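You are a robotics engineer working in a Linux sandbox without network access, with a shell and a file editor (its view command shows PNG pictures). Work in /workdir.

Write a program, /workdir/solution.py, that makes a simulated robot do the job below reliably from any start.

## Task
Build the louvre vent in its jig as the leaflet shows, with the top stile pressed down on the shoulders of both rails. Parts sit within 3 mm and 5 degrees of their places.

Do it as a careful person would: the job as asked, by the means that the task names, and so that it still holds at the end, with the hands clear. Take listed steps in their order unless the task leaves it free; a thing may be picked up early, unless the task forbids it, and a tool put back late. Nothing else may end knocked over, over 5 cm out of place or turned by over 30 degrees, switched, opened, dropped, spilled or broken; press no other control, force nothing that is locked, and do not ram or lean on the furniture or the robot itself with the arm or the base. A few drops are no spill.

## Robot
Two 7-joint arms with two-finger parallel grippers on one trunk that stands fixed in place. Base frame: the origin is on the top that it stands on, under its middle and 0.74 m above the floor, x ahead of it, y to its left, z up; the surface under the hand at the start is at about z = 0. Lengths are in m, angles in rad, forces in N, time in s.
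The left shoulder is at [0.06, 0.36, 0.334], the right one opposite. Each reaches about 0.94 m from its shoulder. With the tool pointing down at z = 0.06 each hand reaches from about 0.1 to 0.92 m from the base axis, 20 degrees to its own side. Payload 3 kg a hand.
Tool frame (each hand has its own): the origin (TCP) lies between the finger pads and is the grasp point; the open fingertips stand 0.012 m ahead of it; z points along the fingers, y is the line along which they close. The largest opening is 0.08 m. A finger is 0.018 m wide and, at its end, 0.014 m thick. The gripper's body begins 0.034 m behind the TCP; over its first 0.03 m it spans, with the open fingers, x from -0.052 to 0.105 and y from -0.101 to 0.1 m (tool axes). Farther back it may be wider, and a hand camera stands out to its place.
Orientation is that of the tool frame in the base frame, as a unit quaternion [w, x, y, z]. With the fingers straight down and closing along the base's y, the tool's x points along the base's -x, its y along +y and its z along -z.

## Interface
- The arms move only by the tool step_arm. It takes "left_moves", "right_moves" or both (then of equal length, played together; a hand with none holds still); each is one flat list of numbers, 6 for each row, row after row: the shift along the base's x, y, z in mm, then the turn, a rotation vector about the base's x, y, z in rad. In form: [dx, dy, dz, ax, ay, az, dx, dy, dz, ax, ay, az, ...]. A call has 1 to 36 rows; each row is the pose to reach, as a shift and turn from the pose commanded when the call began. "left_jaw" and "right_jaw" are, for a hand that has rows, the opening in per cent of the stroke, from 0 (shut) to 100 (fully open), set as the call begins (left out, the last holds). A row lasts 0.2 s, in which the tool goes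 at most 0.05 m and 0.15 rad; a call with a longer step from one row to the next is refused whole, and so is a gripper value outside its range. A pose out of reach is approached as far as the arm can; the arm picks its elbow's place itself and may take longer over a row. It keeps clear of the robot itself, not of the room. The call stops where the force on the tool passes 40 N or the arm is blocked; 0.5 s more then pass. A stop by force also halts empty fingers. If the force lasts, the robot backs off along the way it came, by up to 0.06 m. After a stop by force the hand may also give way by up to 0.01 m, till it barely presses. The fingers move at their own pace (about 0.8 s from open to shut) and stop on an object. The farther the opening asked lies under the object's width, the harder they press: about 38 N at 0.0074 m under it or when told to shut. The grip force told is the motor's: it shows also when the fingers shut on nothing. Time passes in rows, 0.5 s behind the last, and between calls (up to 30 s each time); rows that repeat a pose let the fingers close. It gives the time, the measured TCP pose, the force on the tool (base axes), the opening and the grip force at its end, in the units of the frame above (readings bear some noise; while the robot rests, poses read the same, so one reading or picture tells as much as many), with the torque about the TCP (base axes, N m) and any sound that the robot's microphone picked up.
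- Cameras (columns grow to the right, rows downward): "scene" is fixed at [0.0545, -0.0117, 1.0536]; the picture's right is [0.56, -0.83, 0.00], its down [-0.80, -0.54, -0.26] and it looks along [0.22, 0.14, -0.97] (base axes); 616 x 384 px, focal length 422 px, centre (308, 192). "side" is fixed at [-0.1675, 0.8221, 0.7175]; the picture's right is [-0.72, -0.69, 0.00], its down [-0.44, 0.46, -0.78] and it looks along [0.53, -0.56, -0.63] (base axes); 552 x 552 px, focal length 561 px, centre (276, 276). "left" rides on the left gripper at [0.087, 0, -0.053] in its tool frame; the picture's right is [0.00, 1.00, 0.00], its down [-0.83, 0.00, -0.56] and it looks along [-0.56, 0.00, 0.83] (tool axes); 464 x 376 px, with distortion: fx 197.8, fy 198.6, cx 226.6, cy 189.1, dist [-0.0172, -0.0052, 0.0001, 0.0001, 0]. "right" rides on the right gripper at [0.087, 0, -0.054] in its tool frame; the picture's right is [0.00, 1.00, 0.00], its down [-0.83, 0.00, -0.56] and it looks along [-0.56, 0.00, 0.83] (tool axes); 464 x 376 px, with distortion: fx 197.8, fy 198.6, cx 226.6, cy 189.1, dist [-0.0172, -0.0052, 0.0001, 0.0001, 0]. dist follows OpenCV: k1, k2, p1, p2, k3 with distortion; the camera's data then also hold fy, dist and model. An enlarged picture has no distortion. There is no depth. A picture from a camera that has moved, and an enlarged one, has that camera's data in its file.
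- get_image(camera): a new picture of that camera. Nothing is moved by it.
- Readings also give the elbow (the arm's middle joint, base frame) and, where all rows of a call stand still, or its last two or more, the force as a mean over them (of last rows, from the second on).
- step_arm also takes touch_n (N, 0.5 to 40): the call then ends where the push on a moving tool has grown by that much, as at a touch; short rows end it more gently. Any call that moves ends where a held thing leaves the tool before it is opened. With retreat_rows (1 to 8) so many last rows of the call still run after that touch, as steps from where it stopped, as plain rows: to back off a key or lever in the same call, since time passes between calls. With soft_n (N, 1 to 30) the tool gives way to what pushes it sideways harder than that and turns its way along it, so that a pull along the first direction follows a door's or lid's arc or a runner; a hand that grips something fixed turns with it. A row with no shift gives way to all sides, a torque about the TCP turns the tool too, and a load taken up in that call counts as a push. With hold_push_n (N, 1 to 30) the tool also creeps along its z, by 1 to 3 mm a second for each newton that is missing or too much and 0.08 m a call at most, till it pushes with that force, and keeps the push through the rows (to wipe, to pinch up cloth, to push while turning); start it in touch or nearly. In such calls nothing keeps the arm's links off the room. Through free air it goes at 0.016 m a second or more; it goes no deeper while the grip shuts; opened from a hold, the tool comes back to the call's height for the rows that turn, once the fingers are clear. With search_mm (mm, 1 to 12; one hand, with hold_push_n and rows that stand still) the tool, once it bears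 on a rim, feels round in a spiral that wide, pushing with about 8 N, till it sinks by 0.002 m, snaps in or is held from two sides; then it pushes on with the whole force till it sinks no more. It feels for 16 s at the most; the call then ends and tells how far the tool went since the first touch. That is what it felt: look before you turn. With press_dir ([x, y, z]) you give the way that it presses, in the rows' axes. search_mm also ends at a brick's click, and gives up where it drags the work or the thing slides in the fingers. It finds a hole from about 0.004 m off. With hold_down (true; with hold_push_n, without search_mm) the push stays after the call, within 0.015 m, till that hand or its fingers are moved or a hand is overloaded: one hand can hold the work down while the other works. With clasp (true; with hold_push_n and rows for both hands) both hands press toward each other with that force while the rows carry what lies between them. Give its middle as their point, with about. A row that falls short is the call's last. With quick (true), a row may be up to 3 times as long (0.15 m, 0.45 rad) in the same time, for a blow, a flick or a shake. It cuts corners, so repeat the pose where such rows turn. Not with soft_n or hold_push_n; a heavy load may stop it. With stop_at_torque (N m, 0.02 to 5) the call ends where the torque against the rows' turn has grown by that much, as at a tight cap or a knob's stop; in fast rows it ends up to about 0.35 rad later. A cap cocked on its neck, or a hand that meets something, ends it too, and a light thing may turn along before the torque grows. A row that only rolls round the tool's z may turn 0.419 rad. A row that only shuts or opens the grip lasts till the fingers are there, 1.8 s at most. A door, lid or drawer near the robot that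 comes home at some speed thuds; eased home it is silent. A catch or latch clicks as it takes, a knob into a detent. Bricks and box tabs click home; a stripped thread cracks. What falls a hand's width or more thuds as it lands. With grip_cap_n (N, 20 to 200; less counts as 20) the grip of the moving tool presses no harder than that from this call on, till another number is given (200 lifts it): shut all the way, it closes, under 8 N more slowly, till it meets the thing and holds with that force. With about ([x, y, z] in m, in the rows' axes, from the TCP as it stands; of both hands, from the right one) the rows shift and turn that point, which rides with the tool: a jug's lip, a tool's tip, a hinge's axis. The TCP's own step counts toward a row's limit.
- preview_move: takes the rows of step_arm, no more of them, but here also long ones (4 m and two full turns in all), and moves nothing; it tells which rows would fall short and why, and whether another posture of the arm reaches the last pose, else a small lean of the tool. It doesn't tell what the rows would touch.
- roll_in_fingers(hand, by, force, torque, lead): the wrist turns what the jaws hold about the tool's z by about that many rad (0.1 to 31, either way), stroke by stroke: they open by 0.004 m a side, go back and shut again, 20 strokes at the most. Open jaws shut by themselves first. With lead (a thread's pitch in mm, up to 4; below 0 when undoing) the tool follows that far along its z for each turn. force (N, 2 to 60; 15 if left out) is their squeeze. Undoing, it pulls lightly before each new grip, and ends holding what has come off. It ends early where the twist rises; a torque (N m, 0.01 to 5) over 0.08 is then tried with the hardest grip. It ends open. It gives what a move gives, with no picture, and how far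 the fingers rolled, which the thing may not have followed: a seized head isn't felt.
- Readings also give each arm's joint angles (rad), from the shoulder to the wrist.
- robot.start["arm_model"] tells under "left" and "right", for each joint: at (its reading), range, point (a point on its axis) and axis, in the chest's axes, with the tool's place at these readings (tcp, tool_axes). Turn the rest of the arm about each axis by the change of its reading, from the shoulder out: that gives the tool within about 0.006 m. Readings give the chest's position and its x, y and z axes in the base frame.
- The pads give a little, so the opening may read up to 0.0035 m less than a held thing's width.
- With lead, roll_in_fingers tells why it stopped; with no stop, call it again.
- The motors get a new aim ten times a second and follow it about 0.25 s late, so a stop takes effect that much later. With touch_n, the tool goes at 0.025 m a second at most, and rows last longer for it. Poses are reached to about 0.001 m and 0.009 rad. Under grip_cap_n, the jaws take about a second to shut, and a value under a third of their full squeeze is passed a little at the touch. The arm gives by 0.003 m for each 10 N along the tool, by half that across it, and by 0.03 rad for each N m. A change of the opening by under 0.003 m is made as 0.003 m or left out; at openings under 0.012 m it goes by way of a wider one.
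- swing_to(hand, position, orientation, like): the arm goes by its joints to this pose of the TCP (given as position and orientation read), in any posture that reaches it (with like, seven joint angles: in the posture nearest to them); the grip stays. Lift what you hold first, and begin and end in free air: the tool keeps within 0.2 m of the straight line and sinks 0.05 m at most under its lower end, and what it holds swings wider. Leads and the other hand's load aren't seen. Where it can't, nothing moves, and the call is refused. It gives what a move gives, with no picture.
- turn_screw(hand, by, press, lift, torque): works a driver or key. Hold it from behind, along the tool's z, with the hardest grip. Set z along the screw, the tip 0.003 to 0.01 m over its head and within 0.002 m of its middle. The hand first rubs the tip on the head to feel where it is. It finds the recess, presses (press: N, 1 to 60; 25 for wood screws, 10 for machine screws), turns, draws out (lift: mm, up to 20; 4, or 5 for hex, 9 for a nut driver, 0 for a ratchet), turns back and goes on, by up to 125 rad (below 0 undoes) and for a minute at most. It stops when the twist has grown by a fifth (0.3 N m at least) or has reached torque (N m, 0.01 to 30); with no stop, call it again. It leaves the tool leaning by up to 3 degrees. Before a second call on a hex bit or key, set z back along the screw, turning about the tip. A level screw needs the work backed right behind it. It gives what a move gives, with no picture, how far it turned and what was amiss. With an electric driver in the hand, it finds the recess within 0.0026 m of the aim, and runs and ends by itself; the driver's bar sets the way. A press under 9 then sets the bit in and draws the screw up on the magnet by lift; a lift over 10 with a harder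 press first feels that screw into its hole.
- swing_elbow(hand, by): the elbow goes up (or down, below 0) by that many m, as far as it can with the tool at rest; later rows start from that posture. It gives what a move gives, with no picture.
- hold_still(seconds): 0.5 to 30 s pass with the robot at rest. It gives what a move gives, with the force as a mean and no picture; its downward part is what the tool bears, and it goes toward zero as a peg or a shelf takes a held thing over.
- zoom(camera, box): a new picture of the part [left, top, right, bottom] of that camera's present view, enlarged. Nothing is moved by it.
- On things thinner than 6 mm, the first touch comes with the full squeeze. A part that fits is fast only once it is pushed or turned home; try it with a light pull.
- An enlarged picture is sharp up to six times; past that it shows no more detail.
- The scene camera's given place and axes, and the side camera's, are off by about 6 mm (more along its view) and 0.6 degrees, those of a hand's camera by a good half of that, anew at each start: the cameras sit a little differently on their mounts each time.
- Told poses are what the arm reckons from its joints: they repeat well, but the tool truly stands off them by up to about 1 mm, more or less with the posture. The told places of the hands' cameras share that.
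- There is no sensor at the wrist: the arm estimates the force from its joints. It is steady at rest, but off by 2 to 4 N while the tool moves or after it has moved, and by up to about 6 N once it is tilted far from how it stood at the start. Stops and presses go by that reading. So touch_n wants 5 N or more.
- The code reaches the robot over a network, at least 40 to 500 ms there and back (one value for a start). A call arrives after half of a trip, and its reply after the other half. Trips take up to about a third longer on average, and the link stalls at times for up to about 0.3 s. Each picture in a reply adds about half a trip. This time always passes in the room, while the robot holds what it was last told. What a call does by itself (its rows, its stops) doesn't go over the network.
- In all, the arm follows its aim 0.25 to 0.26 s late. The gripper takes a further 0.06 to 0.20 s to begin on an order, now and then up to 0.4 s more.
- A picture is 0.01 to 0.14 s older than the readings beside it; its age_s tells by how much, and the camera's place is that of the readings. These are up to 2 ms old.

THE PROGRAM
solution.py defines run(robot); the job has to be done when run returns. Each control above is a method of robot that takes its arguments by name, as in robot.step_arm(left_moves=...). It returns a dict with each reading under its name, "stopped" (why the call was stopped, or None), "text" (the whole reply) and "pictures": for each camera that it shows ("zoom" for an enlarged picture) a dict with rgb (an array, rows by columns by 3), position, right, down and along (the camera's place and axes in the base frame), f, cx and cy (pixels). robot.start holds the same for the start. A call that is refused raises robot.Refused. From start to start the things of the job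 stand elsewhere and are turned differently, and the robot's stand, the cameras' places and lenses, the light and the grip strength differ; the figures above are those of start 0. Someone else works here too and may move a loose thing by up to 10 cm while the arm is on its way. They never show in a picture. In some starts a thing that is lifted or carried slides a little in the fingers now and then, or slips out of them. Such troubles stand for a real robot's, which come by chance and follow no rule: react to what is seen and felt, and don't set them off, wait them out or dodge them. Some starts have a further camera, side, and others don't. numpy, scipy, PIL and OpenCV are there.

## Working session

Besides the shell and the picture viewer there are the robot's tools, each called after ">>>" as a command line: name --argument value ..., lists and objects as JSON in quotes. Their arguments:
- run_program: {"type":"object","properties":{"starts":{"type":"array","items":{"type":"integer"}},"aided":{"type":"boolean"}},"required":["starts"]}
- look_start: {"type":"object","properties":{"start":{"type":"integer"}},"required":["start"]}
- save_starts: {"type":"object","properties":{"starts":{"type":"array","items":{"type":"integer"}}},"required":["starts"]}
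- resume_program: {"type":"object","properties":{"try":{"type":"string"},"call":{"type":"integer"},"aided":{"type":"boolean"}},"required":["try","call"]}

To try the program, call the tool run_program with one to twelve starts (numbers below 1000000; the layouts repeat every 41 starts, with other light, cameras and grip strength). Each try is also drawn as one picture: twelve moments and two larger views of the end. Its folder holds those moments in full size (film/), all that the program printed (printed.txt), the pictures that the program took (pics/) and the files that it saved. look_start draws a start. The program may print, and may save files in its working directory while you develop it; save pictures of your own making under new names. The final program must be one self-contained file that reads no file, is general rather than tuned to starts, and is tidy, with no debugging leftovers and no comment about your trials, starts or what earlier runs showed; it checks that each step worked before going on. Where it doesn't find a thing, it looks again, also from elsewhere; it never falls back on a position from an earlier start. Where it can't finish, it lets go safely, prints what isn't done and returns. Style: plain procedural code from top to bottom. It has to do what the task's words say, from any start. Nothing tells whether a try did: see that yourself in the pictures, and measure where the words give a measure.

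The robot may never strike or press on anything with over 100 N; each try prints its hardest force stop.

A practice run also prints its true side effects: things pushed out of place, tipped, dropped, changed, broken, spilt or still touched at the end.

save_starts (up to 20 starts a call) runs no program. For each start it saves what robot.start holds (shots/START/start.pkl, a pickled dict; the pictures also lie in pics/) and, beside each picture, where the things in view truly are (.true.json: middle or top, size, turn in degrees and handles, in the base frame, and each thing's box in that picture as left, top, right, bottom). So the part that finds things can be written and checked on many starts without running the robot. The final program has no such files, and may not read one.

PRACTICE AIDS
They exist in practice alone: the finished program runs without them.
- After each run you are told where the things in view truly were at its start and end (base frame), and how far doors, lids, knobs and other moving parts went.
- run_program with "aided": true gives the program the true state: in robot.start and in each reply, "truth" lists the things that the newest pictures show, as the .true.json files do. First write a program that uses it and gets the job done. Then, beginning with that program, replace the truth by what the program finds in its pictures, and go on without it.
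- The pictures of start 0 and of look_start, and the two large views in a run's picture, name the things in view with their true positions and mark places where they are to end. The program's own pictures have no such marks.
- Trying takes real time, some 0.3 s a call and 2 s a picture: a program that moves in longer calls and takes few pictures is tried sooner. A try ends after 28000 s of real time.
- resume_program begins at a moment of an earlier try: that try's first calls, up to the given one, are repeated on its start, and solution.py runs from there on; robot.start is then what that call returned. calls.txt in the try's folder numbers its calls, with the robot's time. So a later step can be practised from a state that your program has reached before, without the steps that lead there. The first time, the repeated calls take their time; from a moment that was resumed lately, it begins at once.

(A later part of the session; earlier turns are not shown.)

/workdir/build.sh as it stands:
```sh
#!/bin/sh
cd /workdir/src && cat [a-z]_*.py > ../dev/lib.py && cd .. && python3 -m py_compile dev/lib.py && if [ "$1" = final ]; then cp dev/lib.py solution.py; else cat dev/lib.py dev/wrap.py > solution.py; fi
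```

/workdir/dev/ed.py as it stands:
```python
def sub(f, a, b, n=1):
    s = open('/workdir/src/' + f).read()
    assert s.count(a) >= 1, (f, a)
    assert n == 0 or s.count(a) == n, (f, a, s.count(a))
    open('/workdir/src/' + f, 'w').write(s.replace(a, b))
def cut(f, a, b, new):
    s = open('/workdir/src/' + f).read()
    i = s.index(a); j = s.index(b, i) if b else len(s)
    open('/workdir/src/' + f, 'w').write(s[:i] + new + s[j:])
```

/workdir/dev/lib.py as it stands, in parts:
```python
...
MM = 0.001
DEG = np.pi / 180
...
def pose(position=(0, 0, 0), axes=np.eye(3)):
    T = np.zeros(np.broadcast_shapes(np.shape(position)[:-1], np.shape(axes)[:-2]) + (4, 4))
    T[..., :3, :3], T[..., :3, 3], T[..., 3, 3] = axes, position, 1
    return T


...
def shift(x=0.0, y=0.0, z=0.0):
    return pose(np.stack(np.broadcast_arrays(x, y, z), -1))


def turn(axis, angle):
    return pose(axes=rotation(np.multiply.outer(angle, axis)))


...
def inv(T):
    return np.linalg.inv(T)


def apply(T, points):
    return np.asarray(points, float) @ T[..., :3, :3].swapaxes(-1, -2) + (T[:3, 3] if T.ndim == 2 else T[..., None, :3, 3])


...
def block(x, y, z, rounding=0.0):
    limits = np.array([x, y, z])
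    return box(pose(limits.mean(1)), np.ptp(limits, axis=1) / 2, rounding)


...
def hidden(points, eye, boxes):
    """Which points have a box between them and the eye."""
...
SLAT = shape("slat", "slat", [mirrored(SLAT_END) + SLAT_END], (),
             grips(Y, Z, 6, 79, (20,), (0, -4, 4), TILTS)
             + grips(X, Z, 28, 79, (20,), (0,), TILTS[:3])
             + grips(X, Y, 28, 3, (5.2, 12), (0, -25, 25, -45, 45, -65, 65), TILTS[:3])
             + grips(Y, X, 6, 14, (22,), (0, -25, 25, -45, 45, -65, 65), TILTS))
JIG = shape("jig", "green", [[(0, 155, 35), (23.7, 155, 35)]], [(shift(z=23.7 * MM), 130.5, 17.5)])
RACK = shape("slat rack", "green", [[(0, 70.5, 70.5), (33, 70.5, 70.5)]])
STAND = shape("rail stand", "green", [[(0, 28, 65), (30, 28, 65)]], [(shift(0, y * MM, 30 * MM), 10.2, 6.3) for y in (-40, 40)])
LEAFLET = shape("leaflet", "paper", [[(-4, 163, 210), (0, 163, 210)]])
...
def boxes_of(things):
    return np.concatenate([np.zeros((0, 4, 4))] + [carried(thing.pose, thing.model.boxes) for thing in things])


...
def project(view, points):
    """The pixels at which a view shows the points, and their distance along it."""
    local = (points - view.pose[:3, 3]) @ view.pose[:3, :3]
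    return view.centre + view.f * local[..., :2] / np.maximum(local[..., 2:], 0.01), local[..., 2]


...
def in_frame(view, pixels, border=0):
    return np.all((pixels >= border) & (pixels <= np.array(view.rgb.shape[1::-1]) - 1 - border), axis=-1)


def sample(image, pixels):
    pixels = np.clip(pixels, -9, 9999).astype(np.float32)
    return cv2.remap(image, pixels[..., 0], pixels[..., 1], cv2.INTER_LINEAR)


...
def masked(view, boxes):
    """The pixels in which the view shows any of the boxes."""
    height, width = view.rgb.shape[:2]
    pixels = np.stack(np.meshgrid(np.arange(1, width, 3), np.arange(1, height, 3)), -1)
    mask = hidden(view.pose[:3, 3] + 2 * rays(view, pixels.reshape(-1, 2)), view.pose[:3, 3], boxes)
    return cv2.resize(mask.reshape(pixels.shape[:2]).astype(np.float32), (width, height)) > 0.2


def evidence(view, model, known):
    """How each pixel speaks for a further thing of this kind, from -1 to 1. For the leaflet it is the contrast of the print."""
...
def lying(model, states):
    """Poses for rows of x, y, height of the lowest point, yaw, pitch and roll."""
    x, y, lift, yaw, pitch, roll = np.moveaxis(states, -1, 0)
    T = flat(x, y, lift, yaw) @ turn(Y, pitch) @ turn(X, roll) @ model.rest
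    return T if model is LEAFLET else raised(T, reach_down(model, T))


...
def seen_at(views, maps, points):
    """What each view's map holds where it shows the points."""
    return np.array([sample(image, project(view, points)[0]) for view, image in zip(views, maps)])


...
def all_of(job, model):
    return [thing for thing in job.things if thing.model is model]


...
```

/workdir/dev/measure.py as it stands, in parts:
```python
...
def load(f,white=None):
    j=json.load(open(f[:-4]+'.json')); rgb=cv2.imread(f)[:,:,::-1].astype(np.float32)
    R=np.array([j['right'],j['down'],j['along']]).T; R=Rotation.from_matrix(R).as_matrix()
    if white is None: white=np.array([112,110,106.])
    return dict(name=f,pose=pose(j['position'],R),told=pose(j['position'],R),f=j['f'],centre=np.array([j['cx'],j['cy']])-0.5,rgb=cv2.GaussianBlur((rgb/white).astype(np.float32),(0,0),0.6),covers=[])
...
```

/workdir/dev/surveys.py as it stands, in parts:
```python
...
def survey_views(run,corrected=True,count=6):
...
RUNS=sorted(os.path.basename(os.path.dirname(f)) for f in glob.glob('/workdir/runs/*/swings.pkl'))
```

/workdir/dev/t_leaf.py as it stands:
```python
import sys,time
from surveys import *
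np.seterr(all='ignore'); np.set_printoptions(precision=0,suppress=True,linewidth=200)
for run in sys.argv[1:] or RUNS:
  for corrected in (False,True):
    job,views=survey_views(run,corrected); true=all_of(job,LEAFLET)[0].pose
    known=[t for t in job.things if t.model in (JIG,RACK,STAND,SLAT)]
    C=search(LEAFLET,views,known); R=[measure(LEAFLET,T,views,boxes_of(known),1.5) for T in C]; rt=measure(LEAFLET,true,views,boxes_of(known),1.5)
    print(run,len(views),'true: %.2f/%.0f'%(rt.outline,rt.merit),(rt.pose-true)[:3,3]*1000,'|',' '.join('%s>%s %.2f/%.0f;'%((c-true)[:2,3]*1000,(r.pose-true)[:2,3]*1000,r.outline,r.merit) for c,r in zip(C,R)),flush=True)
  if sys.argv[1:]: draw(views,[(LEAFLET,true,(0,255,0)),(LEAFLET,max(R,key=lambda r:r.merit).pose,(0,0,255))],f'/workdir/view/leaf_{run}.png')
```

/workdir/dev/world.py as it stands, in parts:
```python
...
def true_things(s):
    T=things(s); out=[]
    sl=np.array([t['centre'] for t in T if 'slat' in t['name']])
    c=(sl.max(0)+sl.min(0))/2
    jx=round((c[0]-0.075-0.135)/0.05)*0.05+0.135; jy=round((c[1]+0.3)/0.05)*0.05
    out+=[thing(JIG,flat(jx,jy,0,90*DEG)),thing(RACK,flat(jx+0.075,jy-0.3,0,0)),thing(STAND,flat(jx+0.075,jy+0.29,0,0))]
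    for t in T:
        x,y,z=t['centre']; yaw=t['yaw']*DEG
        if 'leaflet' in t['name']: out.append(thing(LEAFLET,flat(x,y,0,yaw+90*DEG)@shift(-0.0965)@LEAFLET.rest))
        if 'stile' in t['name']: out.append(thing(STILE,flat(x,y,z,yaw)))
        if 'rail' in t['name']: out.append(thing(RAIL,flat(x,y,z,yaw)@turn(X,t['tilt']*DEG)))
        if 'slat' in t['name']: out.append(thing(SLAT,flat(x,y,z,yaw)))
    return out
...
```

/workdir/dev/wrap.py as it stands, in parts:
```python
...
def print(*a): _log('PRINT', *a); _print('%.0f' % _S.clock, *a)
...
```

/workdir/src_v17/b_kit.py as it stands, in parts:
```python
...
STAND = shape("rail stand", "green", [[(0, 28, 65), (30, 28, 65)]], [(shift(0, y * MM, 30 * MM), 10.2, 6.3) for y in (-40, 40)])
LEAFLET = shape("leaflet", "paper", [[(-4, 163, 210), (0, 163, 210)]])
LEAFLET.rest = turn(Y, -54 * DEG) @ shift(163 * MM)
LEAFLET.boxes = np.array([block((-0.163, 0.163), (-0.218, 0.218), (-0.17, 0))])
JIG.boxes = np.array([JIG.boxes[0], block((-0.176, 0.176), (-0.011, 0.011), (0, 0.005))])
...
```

View /workdir/view/leaf_022_start43.png

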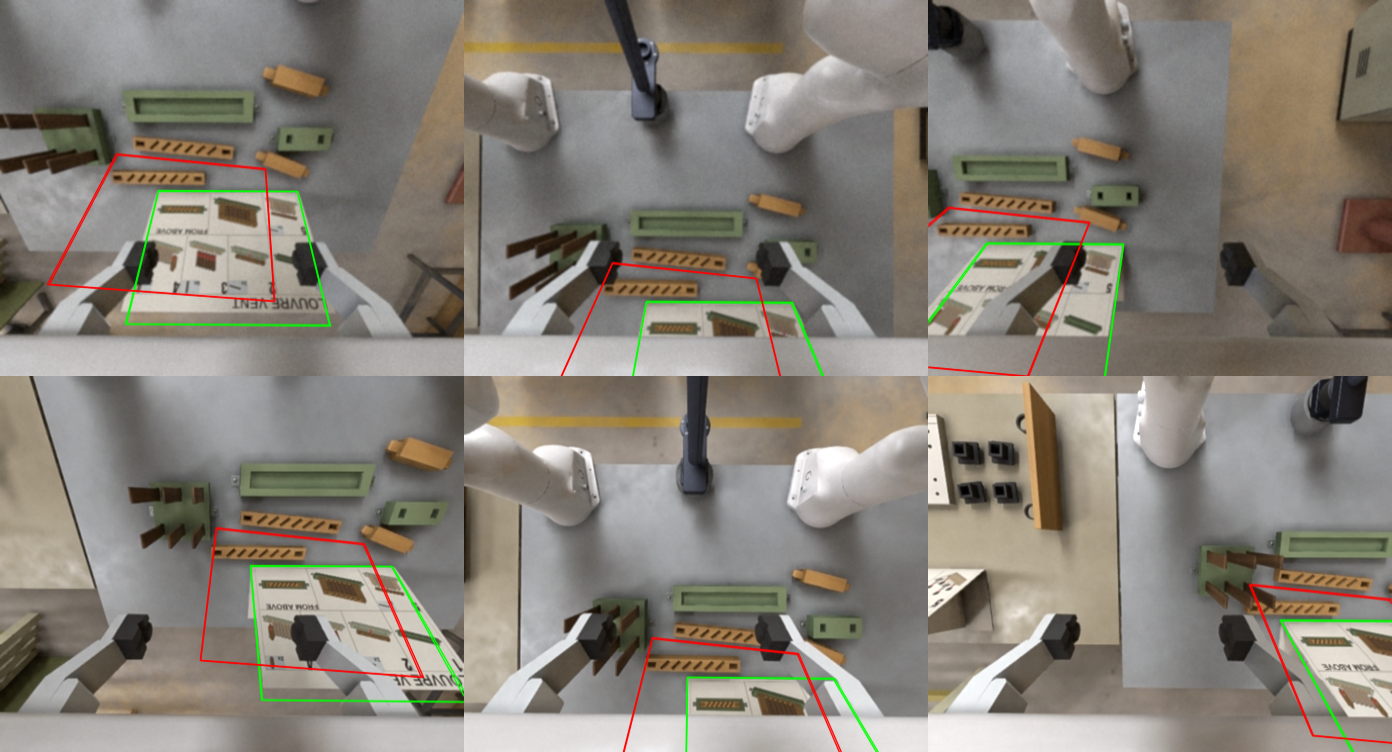

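View /workdir/view/leaf_022_start68.png

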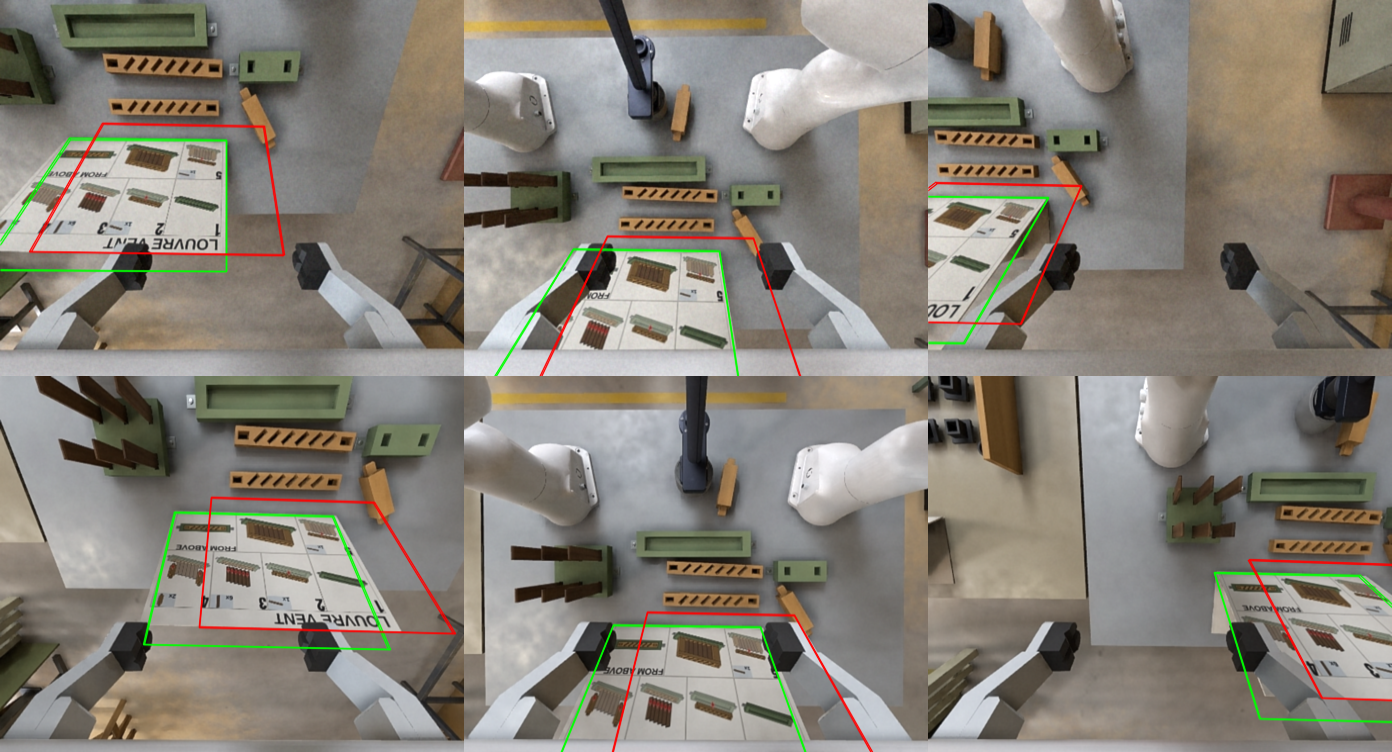

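```bash
cd /workdir; cat dev/truth.py; python3 - <<'E'
import json,glob
for s in (0,2,27,16,5):
    for f in sorted(glob.glob(f'shots/{s}/*/*.true.json')+glob.glob(f'shots/{s}/*.true.json')):
        d=json.load(open(f)); d=d['things'] if isinstance(d,dict) else d
        for t in d:
            if 'leaflet' in t['name']: print(s,f.split('/')[-1],t)
E
```

```text
import pickle, json, glob, numpy as np
def things(s):
    th={}
    for f in glob.glob(f'/workdir/shots/{s}/pics/*.true.json'):
        for t in json.load(open(f))['things']:
            th[(t['name'],tuple(t['centre']))]=t
    return [t for k,t in sorted(th.items())]
if __name__=='__main__':
    for s in range(40):
        T=things(s); st=pickle.load(open(f'/workdir/shots/{s}/start.pkl','rb'))
        f=lambda n:' '.join('(%.0f,%.0f,%.0f|%.0f%s)'%(*(np.array(t['centre'])*1000),t['yaw'],'' if abs(t['tilt'])<1 else ' t%.0f'%t['tilt']) for t in T if n in t['name'])
        print(s,'J',f('jig')[:12],'St',f('stile'),'R',f('vent rail'),'Lf',f('leaflet'),'H',np.round(st['left_position'],2),np.round(st['right_position'],2))
    print(set(t['name'] for s in range(40) for t in things(s)))
0 000_left.true.json {'name': 'leaflet', 'centre': [0.661, 0.119, 0.133], 'size': [0.42, 0.193, 0.265], 'yaw': -93.0, 'tilt': 0, 'foot_top_z': [0.0, 0.265], 'box': [-25, 158, 227, 339]}
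0 000_right.true.json {'name': 'leaflet', 'centre': [0.661, 0.119, 0.133], 'size': [0.42, 0.193, 0.265], 'yaw': -93.0, 'tilt': 0, 'foot_top_z': [0.0, 0.265], 'box': [234, 148, 478, 355]}
0 000_scene.true.json {'name': 'leaflet', 'centre': [0.661, 0.119, 0.133], 'size': [0.42, 0.193, 0.265], 'yaw': -93.0, 'tilt': 0, 'foot_top_z': [0.0, 0.265], 'box': [300, 0, 500, 161]}
0 000_side.true.json {'name': 'leaflet', 'centre': [0.661, 0.119, 0.133], 'size': [0.42, 0.193, 0.265], 'yaw': -93.0, 'tilt': 0, 'foot_top_z': [0.0, 0.265], 'box': [111, 79, 319, 281]}
2 000_left.true.json {'name': 'leaflet', 'centre': [0.662, 0.196, 0.133], 'size': [0.42, 0.193, 0.265], 'yaw': -90.0, 'tilt': 0, 'foot_top_z': [0.0, 0.265], 'box': [-23, 93, 347, 335]}
2 000_right.true.json {'name': 'leaflet', 'centre': [0.662, 0.196, 0.133], 'size': [0.42, 0.193, 0.265], 'yaw': -90.0, 'tilt': 0, 'foot_top_z': [0.0, 0.265], 'box': [335, 167, 479, 374]}
2 000_scene.true.json {'name': 'leaflet', 'centre': [0.662, 0.196, 0.133], 'size': [0.42, 0.193, 0.265], 'yaw': -90.0, 'tilt': 0, 'foot_top_z': [0.0, 0.265], 'box': [15, 0, 231, 243]}
2 000_side.true.json {'name': 'leaflet', 'centre': [0.662, 0.196, 0.133], 'size': [0.42, 0.193, 0.265], 'yaw': -90.0, 'tilt': 0, 'foot_top_z': [0.0, 0.265], 'box': [0, 61, 276, 367]}
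27 000_left.true.json {'name': 'leaflet', 'centre': [0.513, -0.017, 0.133], 'size': [0.42, 0.193, 0.265], 'yaw': -91.0, 'tilt': 0, 'foot_top_z': [0.0, 0.265], 'box': [-22, -20, 332, 79]}
27 000_right.true.json {'name': 'leaflet', 'centre': [0.513, -0.017, 0.133], 'size': [0.42, 0.193, 0.265], 'yaw': -91.0, 'tilt': 0, 'foot_top_z': [0.0, 0.265], 'box': [357, 70, 479, 213]}
27 000_scene.true.json {'name': 'leaflet', 'centre': [0.513, -0.017, 0.133], 'size': [0.42, 0.193, 0.265], 'yaw': -91.0, 'tilt': 0, 'foot_top_z': [0.0, 0.265], 'box': [124, 72, 258, 273]}
27 000_side.true.json {'name': 'leaflet', 'centre': [0.513, -0.017, 0.133], 'size': [0.42, 0.193, 0.265], 'yaw': -91.0, 'tilt': 0, 'foot_top_z': [0.0, 0.265], 'box': [188, 314, 487, 552]}
16 000_left.true.json {'name': 'leaflet', 'centre': [0.484, 0.1, 0.133], 'size': [0.42, 0.193, 0.265], 'yaw': -90.0, 'tilt': 0, 'foot_top_z': [0.0, 0.265], 'box': [-25, -13, 437, 194]}
16 000_right.true.json {'name': 'leaflet', 'centre': [0.484, 0.1, 0.133], 'size': [0.42, 0.193, 0.265], 'yaw': -90.0, 'tilt': 0, 'foot_top_z': [0.0, 0.265], 'box': [354, -19, 477, 110]}
16 000_scene.true.json {'name': 'leaflet', 'centre': [0.484, 0.1, 0.133], 'size': [0.42, 0.193, 0.265], 'yaw': -90.0, 'tilt': 0, 'foot_top_z': [0.0, 0.265], 'box': [193, 78, 331, 168]}
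16 000_side.true.json {'name': 'leaflet', 'centre': [0.484, 0.1, 0.133], 'size': [0.42, 0.193, 0.265], 'yaw': -90.0, 'tilt': 0, 'foot_top_z': [0.0, 0.265], 'box': [321, 182, 417, 359]}
5 000_left.true.json {'name': 'leaflet', 'centre': [0.652, 0.002, 0.133], 'size': [0.42, 0.193, 0.265], 'yaw': -91.0, 'tilt': 0, 'foot_top_z': [0.0, 0.265], 'box': [-24, 115, 384, 362]}
5 000_right.true.json {'name': 'leaflet', 'centre': [0.652, 0.002, 0.133], 'size': [0.42, 0.193, 0.265], 'yaw': -91.0, 'tilt': 0, 'foot_top_z': [0.0, 0.265], 'box': [344, 155, 478, 356]}
5 000_scene.true.json {'name': 'leaflet', 'centre': [0.652, 0.002, 0.133], 'size': [0.42, 0.193, 0.265], 'yaw': -91.0, 'tilt': 0, 'foot_top_z': [0.0, 0.265], 'box': [220, 0, 435, 125]}
5 000_side.true.json {'name': 'leaflet', 'centre': [0.652, 0.002, 0.133], 'size': [0.42, 0.193, 0.265], 'yaw': -91.0, 'tilt': 0, 'foot_top_z': [0.0, 0.265], 'box': [253, 115, 457, 363]}
```

View /workdir/start0/pics/000_side.png

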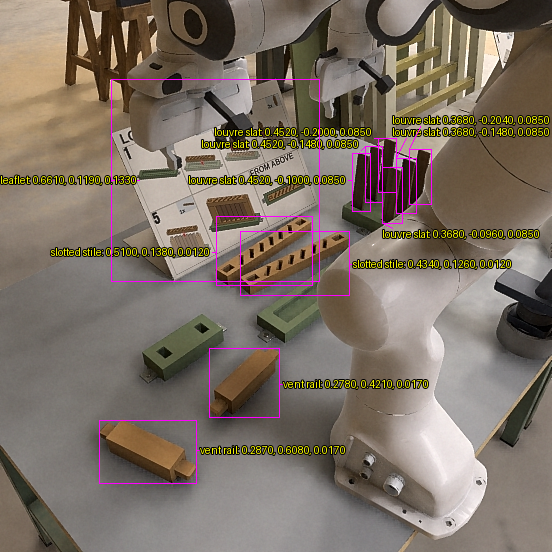

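```bash
cd /workdir/dev; cat > t_sheet.py <<'E'
import sys
from surveys import *
np.seterr(all='ignore'); np.set_printoptions(precision=1,suppress=True,linewidth=200)
from scipy.optimize import minimize
out=[]
for run in ['022_start43','022_start68','022_start42','022_start47','021_start16','022_start55']:
    job,views=survey_views(run,True); true=all_of(job,LEAFLET)[0].pose@inv(LEAFLET.rest)
    maps=[evidence(v,LEAFLET,[]) for v in views]
    u,w=np.meshgrid(np.linspace(0.02,0.27,90),np.linspace(-0.19,0.19,130))
    def sc(p):
        T=true@shift(p[0]*MM)@turn(Y,-p[1]*DEG)
        v=seen_at(views,maps,apply(T,np.stack([u,w,0*u],-1)))
        return -((v.sum(0)**2-(v**2).sum(0)).mean())
    best=min(((sc((x,a)),x,a) for x in np.arange(-10,40,5) for a in np.arange(50,72,2)))
    r=minimize(sc,best[1:],method='Nelder-Mead'); print(run,r.x,r.fun,sc((0,54)))
    T=true@shift(r.x[0]*MM)@turn(Y,-r.x[1]*DEG)
    w,u=np.meshgrid(np.linspace(0.25,-0.25,500),np.linspace(0.35,-0.03,380))
    P=apply(T,np.stack([u,w,0*u],-1))
    ims=[]
    for v in views:
        im=sample(v.rgb,project(v,P)[0]); m=sample(masked(v,v.covers).astype(np.float32),project(v,P)[0])
        im[(m>0.1)|~in_frame(v,project(v,P)[0])]=np.nan; ims.append(im)
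    im=np.nan_to_num(np.nanmedian(ims,0)); im=np.clip(im*130,0,255).astype(np.uint8)[...,::-1].copy()
    for yy in (0,0.297): cv2.line(im,(0,int(350-yy*1000)),(15,int(350-yy*1000)),(0,0,255))
    for xx in (40,460): cv2.line(im,(xx,0),(xx,30),(0,0,255))
    out.append(im)
cv2.imwrite('../view/sheet.png',np.vstack([np.hstack(out[:3]),np.hstack(out[3:])]))
E
OMP_NUM_THREADS=1 python3 t_sheet.py 2>&1 | grep -v Warn
```

```text
  im=np.nan_to_num(np.nanmedian(ims,0)); im=np.clip(im*130,0,255).astype(np.uint8)[...,::-1].copy()
022_start43 [-9.9 57.9] -2.4971702098846436 -2.0866733
022_start68 [-8.2 59.8] -8.577614784240723 -5.2634063
022_start42 [-9.9 58.3] -2.758636713027954 -2.21072
022_start47 [-11.6  57.6] -4.4904351234436035 -3.3589954
021_start16 [-6.3 59.4] -8.878711700439453 -6.0973725
022_start55 [-9.8 58.4] -3.5157785415649414 -2.6868086
```

View /workdir/view/sheet.png

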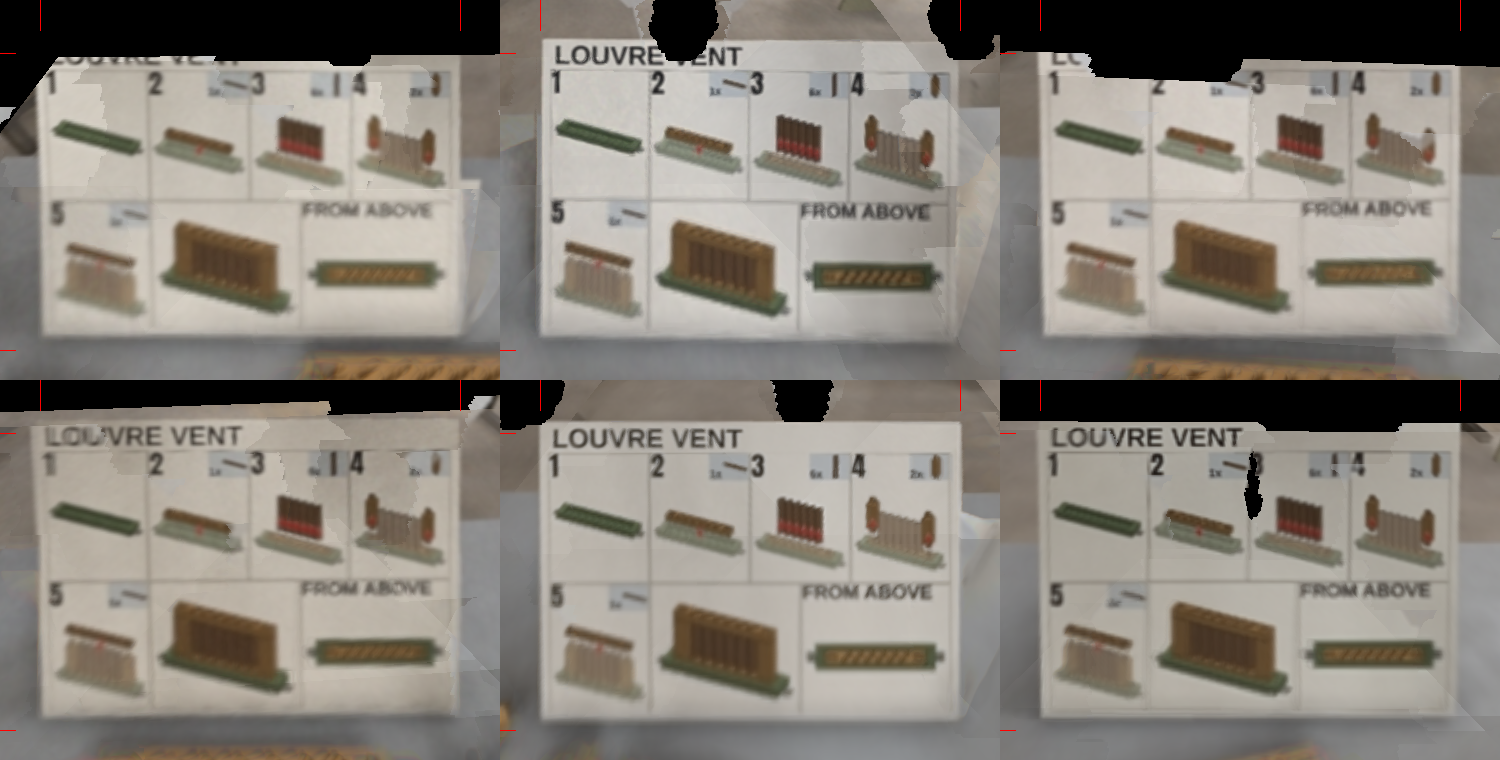

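```bash
cd /workdir; PYTHONPATH=dev python3 - <<'E'
from ed import *
sub('b_kit.py','[[(-4, 163, 210), (0, 163, 210)]]','[[(-2, 148.5, 210), (0, 148.5, 210)]]')
sub('b_kit.py','LEAFLET.rest = turn(Y, -54 * DEG) @ shift(163 * MM)','LEAFLET.rest = shift(z=8 * MM) @ turn(Y, -60 * DEG) @ shift(148.5 * MM)')
sub('b_kit.py','block((-0.163, 0.163), (-0.218, 0.218), (-0.17, 0))','block((-0.158, 0.152), (-0.216, 0.216), (-0.17, 0.002))')
E
./build.sh; cd dev; sed -i 's/shift(-0.0965)/shift(-0.0985)/' world.py; export OMP_NUM_THREADS=1; time python3 t_leaf.py 2>&1 | cut -c1-220
```

```text
020_start0 6 true: 0.85/88 [ 4. -4.  1.] | [-96. -85.]>[-46. -46.] 0.30/5; [10. 31.]>[ 5. -5.] 0.85/86; [ -7. -38.]>[-6. -2.] 0.68/77; [ -16. -112.]>[ -16. -109.] 0.49/20;
020_start0 6 true: 0.97/112 [ 2. -1. -1.] | [ -1. -23.]>[ 2. -1.] 0.97/112; [-98. -78.]>[-52. -38.] 0.34/6; [-132.  -19.]>[-85. -61.] 0.27/-1; [-96. -37.]>[-49. -75.] 0.27/3;
020_start16 6 true: 0.98/174 [ 1. -1.  2.] | [0. 2.]>[ 1. -1.] 0.98/174; [  3. -59.]>[ 1. -1.] 0.98/174; [-2. 44.]>[ 1. -1.] 0.98/174; [   3. -105.]>[   1. -108.] 0.69/91;
020_start16 6 true: 0.98/184 [3. 0. 1.] | [2. 5.]>[ 3. -0.] 0.98/185; [  6. -56.]>[ 3. -0.] 0.98/185; [   4. -102.]>[  2. -39.] 0.48/106; [   8. -133.]>[  2. -77.] 0.51/96;
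020_start22 6 true: 0.71/105 [-1.  2. -1.] | [ 5. -2.]>[-2.  3.] 0.71/102; [ 7. 32.]>[-1.  3.] 0.70/105; [ 17. -61.]>[ 9. -3.] 0.63/89; [   2. -115.]>[  12. -112.] 0.48/36;
020_start22 6 true: 0.97/161 [4. 0. 2.] | [  4. -19.]>[4. 0.] 0.97/161; [ 5. 32.]>[4. 1.] 0.97/161; [ 10. -54.]>[4. 0.] 0.97/161; [ 11. -97.]>[  5. -36.] 0.48/93;
020_start8 6 true: 0.98/128 [1. 1. 4.] | [  1. -19.]>[1. 1.] 0.98/128; [  3. -78.]>[  1. -13.] 0.73/97; [-13. 103.]>[-4. 43.] 0.50/88; [-47. -15.]>[-40. -32.] 0.42/22;
020_start8 6 true: 0.97/139 [2. 0. 2.] | [  1. -18.]>[2. 0.] 0.97/139; [  3. -78.]>[ 2. -0.] 0.97/138; [ 2. 35.]>[2. 1.] 0.97/139; [-4. 65.]>[2. 1.] 0.97/139;
021_start16 6 true: 0.98/183 [ 1. -1.  3.] | [1. 3.]>[ 1. -1.] 0.98/183; [-2. 44.]>[ 1. -1.] 0.98/183; [   2. -105.]>[  1. -44.] 0.45/95; [   7. -135.]>[   1. -113.] 0.68/93;
021_start16 6 true: 0.99/188 [ 3. -0.  1.] | [1. 4.]>[ 3. -0.] 0.99/188; [  5. -58.]>[ 3. -0.] 0.99/188; [   4. -104.]>[  2. -44.] 0.46/104; [   8. -133.]>[  2. -75.] 0.51/97;
021_start22 6 true: 0.68/102 [-1.  2. -0.] | [ 4. -1.]>[-1.  2.] 0.69/102; [ 7. 34.]>[-1.  3.] 0.68/102; [ 17. -64.]>[ 9. -3.] 0.61/84; [   2. -114.]>[   3. -111.] 0.47/40;
021_start22 6 true: 0.95/151 [4. 1. 2.] | [  3. -18.]>[4. 1.] 0.96/151; [ 5. 33.]>[4. 1.] 0.96/151; [  4. -80.]>[ 4. -1.] 0.98/149; [  14. -140.]>[  7. -77.] 0.54/79;
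021_start27 6 true: 0.87/122 [-1. -6.  4.] | [-5.  2.]>[-1. -6.] 0.87/123; [ -4. 105.]>[ 1. 74.] 0.58/73; [-5. 59.]>[-1. -6.] 0.87/123; [ -8. -37.]>[-1. -6.] 0.87/123;
021_start27 6 true: 0.98/156 [2. 0. 2.] | [1. 3.]>[2. 1.] 0.98/156; [ 5. 35.]>[2. 0.] 0.98/156; [  3. 132.]>[ 4. 92.] 0.55/77; [ 5. 87.]>[ 2. 28.] 0.47/85;
021_start8 6 true: 0.97/131 [1. 1. 4.] | [  1. -18.]>[1. 1.] 0.97/130; [  3. -77.]>[  1. -13.] 0.68/101; [-4. 35.]>[1. 1.] 0.97/131; [-11. 102.]>[-3. 42.] 0.51/93;
021_start8 6 true: 0.97/143 [2. 1. 2.] | [  1. -16.]>[2. 1.] 0.97/144; [  3. -78.]>[1. 0.] 0.97/141; [  19. -131.]>[  6. -73.] 0.52/73; [-4. 87.]>[-2. 28.] 0.56/96;
022_start42 6 true: 0.97/105 [-3. -2. -3.] | [-11.  -5.]>[-4. -3.] 0.97/102; [-12.  40.]>[-4. -3.] 0.97/102; [-211.   46.]>[-193.    4.] 0.47/61; [-212.    9.]>[-193.  -51.] 0.46/58;
022_start42 6 true: 0.98/93 [ 1. -0. -1.] | [-4.  0.]>[ 1. -0.] 0.98/92; [-208.   49.]>[-193.   14.] 0.30/15; [-208.    6.]>[-215.  -53.] 0.20/-4; [-186.   71.]>[-186.   53.] 0.47/51;
022_start43 6 true: 0.95/106 [-0. -1. -0.] | [ -66. -149.]>[ -94. -201.] 0.31/12; [ -56. -200.]>[ -29. -164.] 0.35/13; [ -49. -147.]>[ -16. -127.] 0.44/25; [-145. -235.]>[-104. -191.] 0.30/13;
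022_start43 6 true: 0.95/97 [ 1. -0. -2.] | [ -63. -148.]>[ -43. -116.] 0.35/12; [-142. -233.]>[-129. -219.] 0.32/10; [ -62. -119.]>[-40. -85.] 0.35/13; [-116. -215.]>[ -91. -185.] 0.30/10;
022_start44 6 true: 0.91/83 [ 3.  1. -2.] | [-5. -1.]>[2. 1.] 0.91/83; [ 2. 64.]>[3. 1.] 0.92/84; [ -1. 106.]>[ 1. 43.] 0.50/36; [-98. -82.]>[-55. -33.] 0.26/0;
022_start44 6 true: 0.95/73 [ 2. -0. -0.] | [2. 2.]>[ 2. -0.] 0.95/73; [ 7. 34.]>[ 2. -1.] 0.95/72; [  6. 129.]>[ 6. 91.] 0.52/27; [ 6. 84.]>[ 3. 38.] 0.57/34;
022_start45 6 true: 0.96/96 [ 1. -3.  3.] | [  1. 108.]>[ 3. 46.] 0.47/43; [ 2. -2.]>[ 1. -3.] 0.96/96; [ 0. 62.]>[ 1. -3.] 0.96/96; [-129.  129.]>[-96. 104.] 0.35/8;
022_start45 6 true: 0.96/119 [-0. -1.  3.] | [  1. 128.]>[ 2. 91.] 0.52/61; [1. 6.]>[-0. -1.] 0.97/120; [-1. 65.]>[-0. -1.] 0.96/119; [  1. 158.]>[  3. 113.] 0.58/57;
022_start47 6 true: 0.97/113 [1. 1. 2.] | [ -3. -21.]>[1. 1.] 0.97/110; [-12. -69.]>[1. 1.] 0.96/112; [-105.  -84.]>[-78. -56.] 0.31/4; [-59. -45.]>[-21. -23.] 0.28/1;
022_start47 6 true: 0.96/127 [0. 1. 1.] | [ -4. -19.]>[0. 1.] 0.96/127; [ -0. -71.]>[0. 0.] 0.97/126; [   1. -102.]>[ -4. -41.] 0.41/77; [ -31. -122.]>[ -6. -63.] 0.44/76;
022_start48 6 true: 0.94/79 [-2. -5. -3.] | [-89. -41.]>[-48.   7.] 0.33/7; [-4. -5.]>[-2. -5.] 0.95/79; [-130.  -81.]>[-91. -37.] 0.35/5; [ -7. -37.]>[-2. -5.] 0.94/78;
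022_start48 6 true: 0.98/110 [ 0. -0.  1.] | [-5. -7.]>[-0.  0.] 0.98/110; [-3. 42.]>[-0.  0.] 0.98/110; [ -4. -78.]>[ 0. -1.] 0.98/109; [-114.  -36.]>[-157.    6.] 0.32/12;
022_start51 6 true: 0.87/96 [ 1.  0. -0.] | [ 1. -4.]>[1. 0.] 0.87/96; [ 5. 29.]>[1. 1.] 0.87/95; [ -1. 100.]>[ 2. 38.] 0.46/66; [ 1. 64.]>[1. 0.] 0.87/96;
022_start51 6 true: 0.97/104 [ 1. -1. -0.] | [1. 2.]>[ 1. -1.] 0.97/104; [ 0. 69.]>[ 1. -1.] 0.97/104; [ -1. 128.]>[ 1. 68.] 0.42/61; [  7. 161.]>[  2. 105.] 0.54/54;
022_start52 6 true: 0.74/156 [2. 1. 4.] | [-4.  2.]>[1. 2.] 0.75/156; [-6. 64.]>[1. 2.] 0.75/156; [ 0. 34.]>[1. 2.] 0.75/155; [ -7. 101.]>[-1. 38.] 0.51/107;
022_start52 6 true: 0.97/196 [3. 3. 2.] | [2. 7.]>[3. 3.] 0.97/196; [-2. 49.]>[3. 3.] 0.97/195; [-1. 90.]>[ 1. 30.] 0.48/135; [ -6. 134.]>[-2. 75.] 0.54/120;
022_start55 6 true: 0.81/74 [-2.  1.  0.] | [-1. -1.]>[-2.  0.] 0.81/74; [ 5. 31.]>[-1.  4.] 0.85/72; [  8. -43.]>[-1.  1.] 0.88/75; [ 3. 86.]>[-2. 25.] 0.45/53;
022_start55 6 true: 0.98/91 [ 0.  1. -0.] | [0. 6.]>[ 0. -0.] 0.98/91; [-2. 66.]>[0. 1.] 0.98/90; [-92. -13.]>[-88. -18.] 0.33/9; [-97.  15.]>[-94.  10.] 0.31/6;
022_start56 6 true: 0.96/154 [ 3.  1. -3.] | [  0. -13.]>[3. 0.] 0.96/154; [ 8. 36.]>[3. 1.] 0.97/156; [  5. -46.]>[3. 1.] 0.97/156; [   2. -100.]>[ -1. -38.] 0.50/97;
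022_start56 6 true: 0.99/187 [ 2. -0.  2.] | [ -0. -17.]>[ 2. -0.] 0.99/187; [  2. -59.]>[ 2. -0.] 0.99/187; [ -1. -96.]>[ -0. -37.] 0.50/131; [  -1. -130.]>[  -4. -110.] 0.68/125;
022_start58 6 true: 0.95/87 [ 2.  0. -2.] | [ -3. -23.]>[1. 0.] 0.95/85; [-84. -11.]>[-124.   35.] 0.32/10; [6. 8.]>[2. 0.] 0.95/88; [-13. -54.]>[2. 0.] 0.96/88;
022_start58 6 true: 0.97/73 [ 2. -0. -2.] | [ -3. -21.]>[ 2. -1.] 0.97/73; [-83.  -9.]>[-107.   23.] 0.32/6; [ 8. 36.]>[ 2. -1.] 0.97/73; [  6. -54.]>[ 2. -0.] 0.97/73;
022_start68 6 true: 0.87/123 [ 2. -2.  2.] | [-1.  3.]>[ 2. -2.] 0.87/124; [ -3. 113.]>[ 2. 92.] 0.60/70; [ -7. -42.]>[ 1. -1.] 0.87/123; [-3. 50.]>[0. 1.] 0.92/125;
022_start68 6 true: 0.97/155 [1. 1. 2.] | [-0.  4.]>[1. 1.] 0.98/156; [ 2. 35.]>[1. 1.] 0.98/156; [-1. 67.]>[1. 1.] 0.98/156; [  1. 132.]>[ 3. 94.] 0.59/82;
real	4m57.274s
user	4m42.099s
sys	0m23.861s
```

```bash
cd /workdir/dev; cat > t_leaf2.py <<'E'
import sys,time
from surveys import *
np.seterr(all='ignore'); np.set_printoptions(precision=2,suppress=True,linewidth=200)
rnd=np.random.default_rng(0); spots=rnd.uniform(-0.9,0.9,(250,3))*LEAFLET.half
def maps_for(views,known,kind):
    out=[]
    for v in views:
        grey=np.log(v.rgb[...,2]+0.1)
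        s1,s2={'a':(1.5,7),'b':(1.5,7),'c':(3,12),'d':(2,9)}[kind]
        r=np.tanh(8*(cv2.GaussianBlur(grey,(0,0),s1)-cv2.GaussianBlur(grey,(0,0),s2)))
        if kind in 'bcd':
            paper=cv2.morphologyEx(cv2.GaussianBlur(v.rgb[...,2],(0,0),1),cv2.MORPH_CLOSE,np.ones((21,21)))
            r*=np.clip((paper-0.8)/0.4,0,1)
        r[masked(v,np.concatenate([v.covers,boxes_of(known)]))]=0
        out.append(cv2.GaussianBlur(r.astype(np.float32),(0,0),1))
    return out
for run in sys.argv[1:] or ['022_start43','022_start42','022_start48','020_start0','022_start58','022_start55','022_start44']:
    job,views=survey_views(run,True); true=all_of(job,LEAFLET)[0].pose
    known=[t for t in job.things if t.model in (JIG,RACK,STAND,SLAT)]
    st=rnd.uniform((0.1,-0.5,0,-0.3,0,0),(0.8,0.6,0,0.3,0,0),(12000,6)); T=lying(LEAFLET,st); far=np.abs(T-true)[:,0,3]>0.025
    line=run
    for kind in 'abcd':
        maps=maps_for(views,known,kind)
        def rate(T):
            v=seen_at(views,maps,apply(T,spots)); return (v.sum(0)**2-(v**2).sum(0)).mean(1)
        r=rate(T); o=np.argsort(-r)
        line+=' | %s true %.2f false %.2f rank %d'%(kind,rate(shift(x=np.linspace(-.004,.004,5))@true).max(),r[far].max(),np.argmax((~far&(np.abs(T-true)[:,1,3]<0.1))[o]))
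    print(line,flush=True)
E
OMP_NUM_THREADS=1 python3 t_leaf2.py
```

```text
022_start43 | a true 1.80 false 2.76 rank 49 | b true 1.79 false 2.05 rank 0 | c true 2.05 false 2.26 rank 0 | d true 1.95 false 2.16 rank 0
022_start42 | a true 2.35 false 2.42 rank 0 | b true 2.22 false 1.83 rank 0 | c true 2.39 false 2.20 rank 0 | d true 2.39 false 2.05 rank 0
022_start48 | a true 3.06 false 2.83 rank 0 | b true 2.56 false 2.25 rank 0 | c true 2.91 false 2.97 rank 0 | d true 2.82 false 2.65 rank 0
020_start0 | a true 1.91 false 2.34 rank 0 | b true 1.89 false 1.92 rank 0 | c true 2.04 false 2.17 rank 0 | d true 2.04 false 2.07 rank 0
022_start58 | a true 2.06 false 2.15 rank 0 | b true 2.05 false 2.04 rank 0 | c true 2.14 false 2.06 rank 0 | d true 2.19 false 2.09 rank 0
022_start55 | a true 3.05 false 2.44 rank 0 | b true 2.61 false 1.95 rank 0 | c true 2.79 false 2.47 rank 0 | d true 2.81 false 2.21 rank 0
022_start44 | a true 2.29 false 2.13 rank 0 | b true 2.12 false 1.77 rank 0 | c true 2.26 false 2.34 rank 0 | d true 2.27 false 2.09 rank 0
```

```bash
cd /workdir/dev; cat > t_leaf2.py <<'E'
import sys,time
from surveys import *
np.seterr(all='ignore'); np.set_printoptions(precision=2,suppress=True,linewidth=200)
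rnd=np.random.default_rng(0); spots=rnd.uniform(-0.9,0.9,(250,3))*LEAFLET.half
up=rnd.uniform((-0.6,-0.9,0),(0.9,0.9,0),(250,3))*LEAFLET.half
for run in sys.argv[1:] or ['022_start43','022_start42','022_start48','020_start0','022_start58','022_start55','022_start44']:
  for corr in (False,True):
    job,views=survey_views(run,corr); true=all_of(job,LEAFLET)[0].pose
    known=[t for t in job.things if t.model in (JIG,RACK,STAND,SLAT)]
    st=rnd.uniform((0.1,-0.5,0,-0.3,0,0),(0.8,0.6,0,0.3,0,0),(12000,6)); T=lying(LEAFLET,st); far=np.abs(T-true)[:,0,3]>0.025
    line=run
    maps=[evidence(v,LEAFLET,known) for v in views]
    for m in maps: m[[0,-1]]=0
    for kind in 'abcd':
        def rate(T):
            v=seen_at(views,maps,apply(T,spots if kind in 'ac' else up)); n=(v!=0).sum(0)
            agree=(v.sum(0)**2-(v**2).sum(0)); power=(n-1)*(v**2).sum(0)
            if kind in 'ab': return (agree-0.4*power).mean(1)
            return agree.mean(1)/(power.mean(1)+0.5)
        r=rate(T); o=np.argsort(-r)
        line+=' | %s true %.2f false %.2f rank %d'%(kind,rate(shift(x=np.linspace(-.006,.006,5))@true).max(),r[far].max(),np.argmax((~far&(np.abs(T-true)[:,1,3]<0.1))[o]))
    print(line,flush=True)
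E
OMP_NUM_THREADS=1 python3 t_leaf2.py
```

```text
022_start43 | a true 1.03 false 1.11 rank 0 | b true 0.74 false 0.73 rank 0 | c true 0.68 false 0.68 rank 1 | d true 0.64 false 0.58 rank 0
022_start43 | a true 0.98 false 1.19 rank 4 | b true 0.73 false 0.65 rank 1 | c true 0.70 false 0.70 rank 4 | d true 0.63 false 0.58 rank 1
022_start42 | a true 1.31 false 0.99 rank 0 | b true 0.64 false 0.57 rank 0 | c true 0.72 false 0.66 rank 1 | d true 0.56 false 0.54 rank 0
022_start42 | a true 1.34 false 0.86 rank 0 | b true 0.90 false 0.61 rank 0 | c true 0.77 false 0.64 rank 0 | d true 0.67 false 0.57 rank 0
022_start48 | a true 0.99 false 0.89 rank 0 | b true 0.76 false 0.65 rank 0 | c true 0.65 false 0.60 rank 0 | d true 0.60 false 0.56 rank 0
022_start48 | a true 1.69 false 1.17 rank 1 | b true 1.05 false 0.88 rank 0 | c true 0.77 false 0.68 rank 2 | d true 0.70 false 0.61 rank 0
020_start0 | a true 0.23 false 0.43 rank 0 | b true 0.13 false 0.28 rank 4 | c true 0.41 false 0.49 rank 0 | d true 0.37 false 0.44 rank 6
020_start0 | a true 1.01 false 1.06 rank 0 | b true 0.77 false 0.52 rank 0 | c true 0.68 false 0.66 rank 0 | d true 0.62 false 0.56 rank 0
022_start58 | a true 1.03 false 1.12 rank 2 | b true 0.69 false 0.50 rank 0 | c true 0.68 false 0.70 rank 0 | d true 0.60 false 0.55 rank 0
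022_start58 | a true 1.12 false 0.96 rank 1 | b true 0.81 false 0.66 rank 0 | c true 0.71 false 0.68 rank 3 | d true 0.64 false 0.59 rank 0
022_start55 | a true 1.76 false 1.13 rank 0 | b true 1.10 false 0.72 rank 0 | c true 0.74 false 0.65 rank 0 | d true 0.70 false 0.59 rank 0
022_start55 | a true 1.71 false 1.02 rank 0 | b true 1.37 false 0.84 rank 0 | c true 0.80 false 0.70 rank 0 | d true 0.78 false 0.61 rank 0
022_start44 | a true 1.15 false 1.00 rank 0 | b true 0.89 false 0.52 rank 0 | c true 0.69 false 0.62 rank 0 | d true 0.66 false 0.55 rank 0
022_start44 | a true 1.23 false 0.80 rank 0 | b true 1.00 false 0.62 rank 0 | c true 0.73 false 0.62 rank 0 | d true 0.70 false 0.57 rank 0
```

```bash
cd /workdir/dev; cat > t_leaf3.py <<'E'
import sys,time
from surveys import *
np.seterr(all='ignore'); np.set_printoptions(precision=2,suppress=True,linewidth=200)
rows=[]
for run in RUNS:
    job,views=survey_views(run,True); true=all_of(job,LEAFLET)[0].pose
    sp=np.random.default_rng(0).uniform(-0.9,0.9,(500,3))*LEAFLET.half; P=apply(true,sp); line=run
    ims=[]
    for v in views:
        px=project(v,P)[0]; ok=in_frame(v,px)&~hidden(P,v.pose[:3,3],v.covers)
        if ok.sum()>30:
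            c=sample(v.rgb,px[None,ok])[0]; top=c[c[:,1]>np.median(c[:,1])]; line+=' %s'%np.median(top,0)
        else: line+=' -'
        ims.append(cv2.resize(np.clip(v.rgb*130,0,255).astype(np.uint8)[...,::-1],(232,188)))
    print(line); rows.append(np.hstack(ims))
cv2.imwrite('../view/surveys.png',np.vstack([rows[i] for i in (0,8,11,13,16,17,18)]))
E
OMP_NUM_THREADS=1 python3 t_leaf3.py
```

```text
020_start0 [1.46 1.41 1.36] - [1.33 1.29 1.24] [1.43 1.38 1.32] - [1.36 1.31 1.25]
020_start16 [1.45 1.41 1.35] [1.46 1.42 1.36] [1.28 1.24 1.18] [1.47 1.43 1.37] [1.48 1.44 1.38] [1.45 1.42 1.36]
020_start22 [1.5  1.46 1.4 ] [1.4  1.36 1.3 ] [1.45 1.41 1.35] [1.52 1.48 1.41] [1.5  1.46 1.4 ] [1.56 1.51 1.45]
020_start8 [1.51 1.49 1.45] [1.43 1.4  1.36] [1.54 1.52 1.48] [1.51 1.48 1.44] [1.54 1.5  1.46] [1.78 1.75 1.71]
021_start16 [1.45 1.41 1.35] [1.42 1.37 1.31] [1.36 1.32 1.26] [1.48 1.44 1.38] [1.37 1.33 1.28] [1.55 1.52 1.46]
021_start22 [1.5  1.46 1.4 ] [1.35 1.31 1.25] [1.53 1.49 1.42] [1.52 1.48 1.42] [1.55 1.51 1.45] [1.53 1.49 1.43]
021_start27 [1.6  1.57 1.53] [1.71 1.66 1.62] [1.48 1.44 1.39] [1.52 1.48 1.44] [1.52 1.47 1.42] [1.38 1.34 1.3 ]
021_start8 [1.5  1.48 1.43] [1.34 1.31 1.27] [1.6  1.57 1.52] [1.5  1.48 1.44] [1.59 1.56 1.52] [1.53 1.51 1.46]
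022_start42 [1.62 1.56 1.51] - [1.5  1.46 1.4 ] [1.48 1.43 1.37] - [1.54 1.48 1.4 ]
022_start43 [1.54 1.49 1.41] - [1.51 1.47 1.39] [1.58 1.53 1.45] - [1.73 1.67 1.59]
022_start44 [1.6  1.55 1.48] - [1.68 1.62 1.55] [1.4  1.35 1.28] - [1.54 1.48 1.41]
022_start45 [1.56 1.51 1.47] [1.52 1.47 1.42] [1.63 1.58 1.52] [1.38 1.33 1.29] [1.38 1.32 1.25] [1.54 1.49 1.44]
022_start47 [1.46 1.4  1.31] [1.42 1.35 1.26] [1.47 1.41 1.31] [1.43 1.36 1.27] [1.25 1.18 1.09] [1.39 1.33 1.23]
022_start48 [1.51 1.47 1.39] [1.41 1.35 1.28] [1.58 1.52 1.44] [1.43 1.39 1.31] - [1.44 1.39 1.32]
022_start51 [1.46 1.42 1.35] [1.53 1.49 1.4 ] [1.39 1.35 1.27] [1.35 1.31 1.24] - [1.49 1.43 1.35]
022_start52 [1.65 1.6  1.56] [1.63 1.56 1.51] [1.54 1.49 1.44] [1.56 1.51 1.47] [1.32 1.26 1.22] [1.41 1.37 1.34]
022_start55 [1.33 1.3  1.23] - [1.43 1.39 1.32] [1.33 1.29 1.21] - [1.53 1.49 1.41]
022_start56 [1.54 1.5  1.42] [1.42 1.38 1.3 ] [1.63 1.58 1.49] [1.53 1.49 1.41] [1.39 1.35 1.26] [1.47 1.43 1.36]
022_start58 [1.5  1.44 1.36] - [1.42 1.37 1.29] [1.54 1.48 1.39] - [1.52 1.46 1.38]
022_start68 [1.6  1.58 1.53] [1.68 1.65 1.6 ] [1.66 1.63 1.57] [1.53 1.51 1.47] [1.47 1.44 1.4 ] [1.46 1.44 1.4 ]
```

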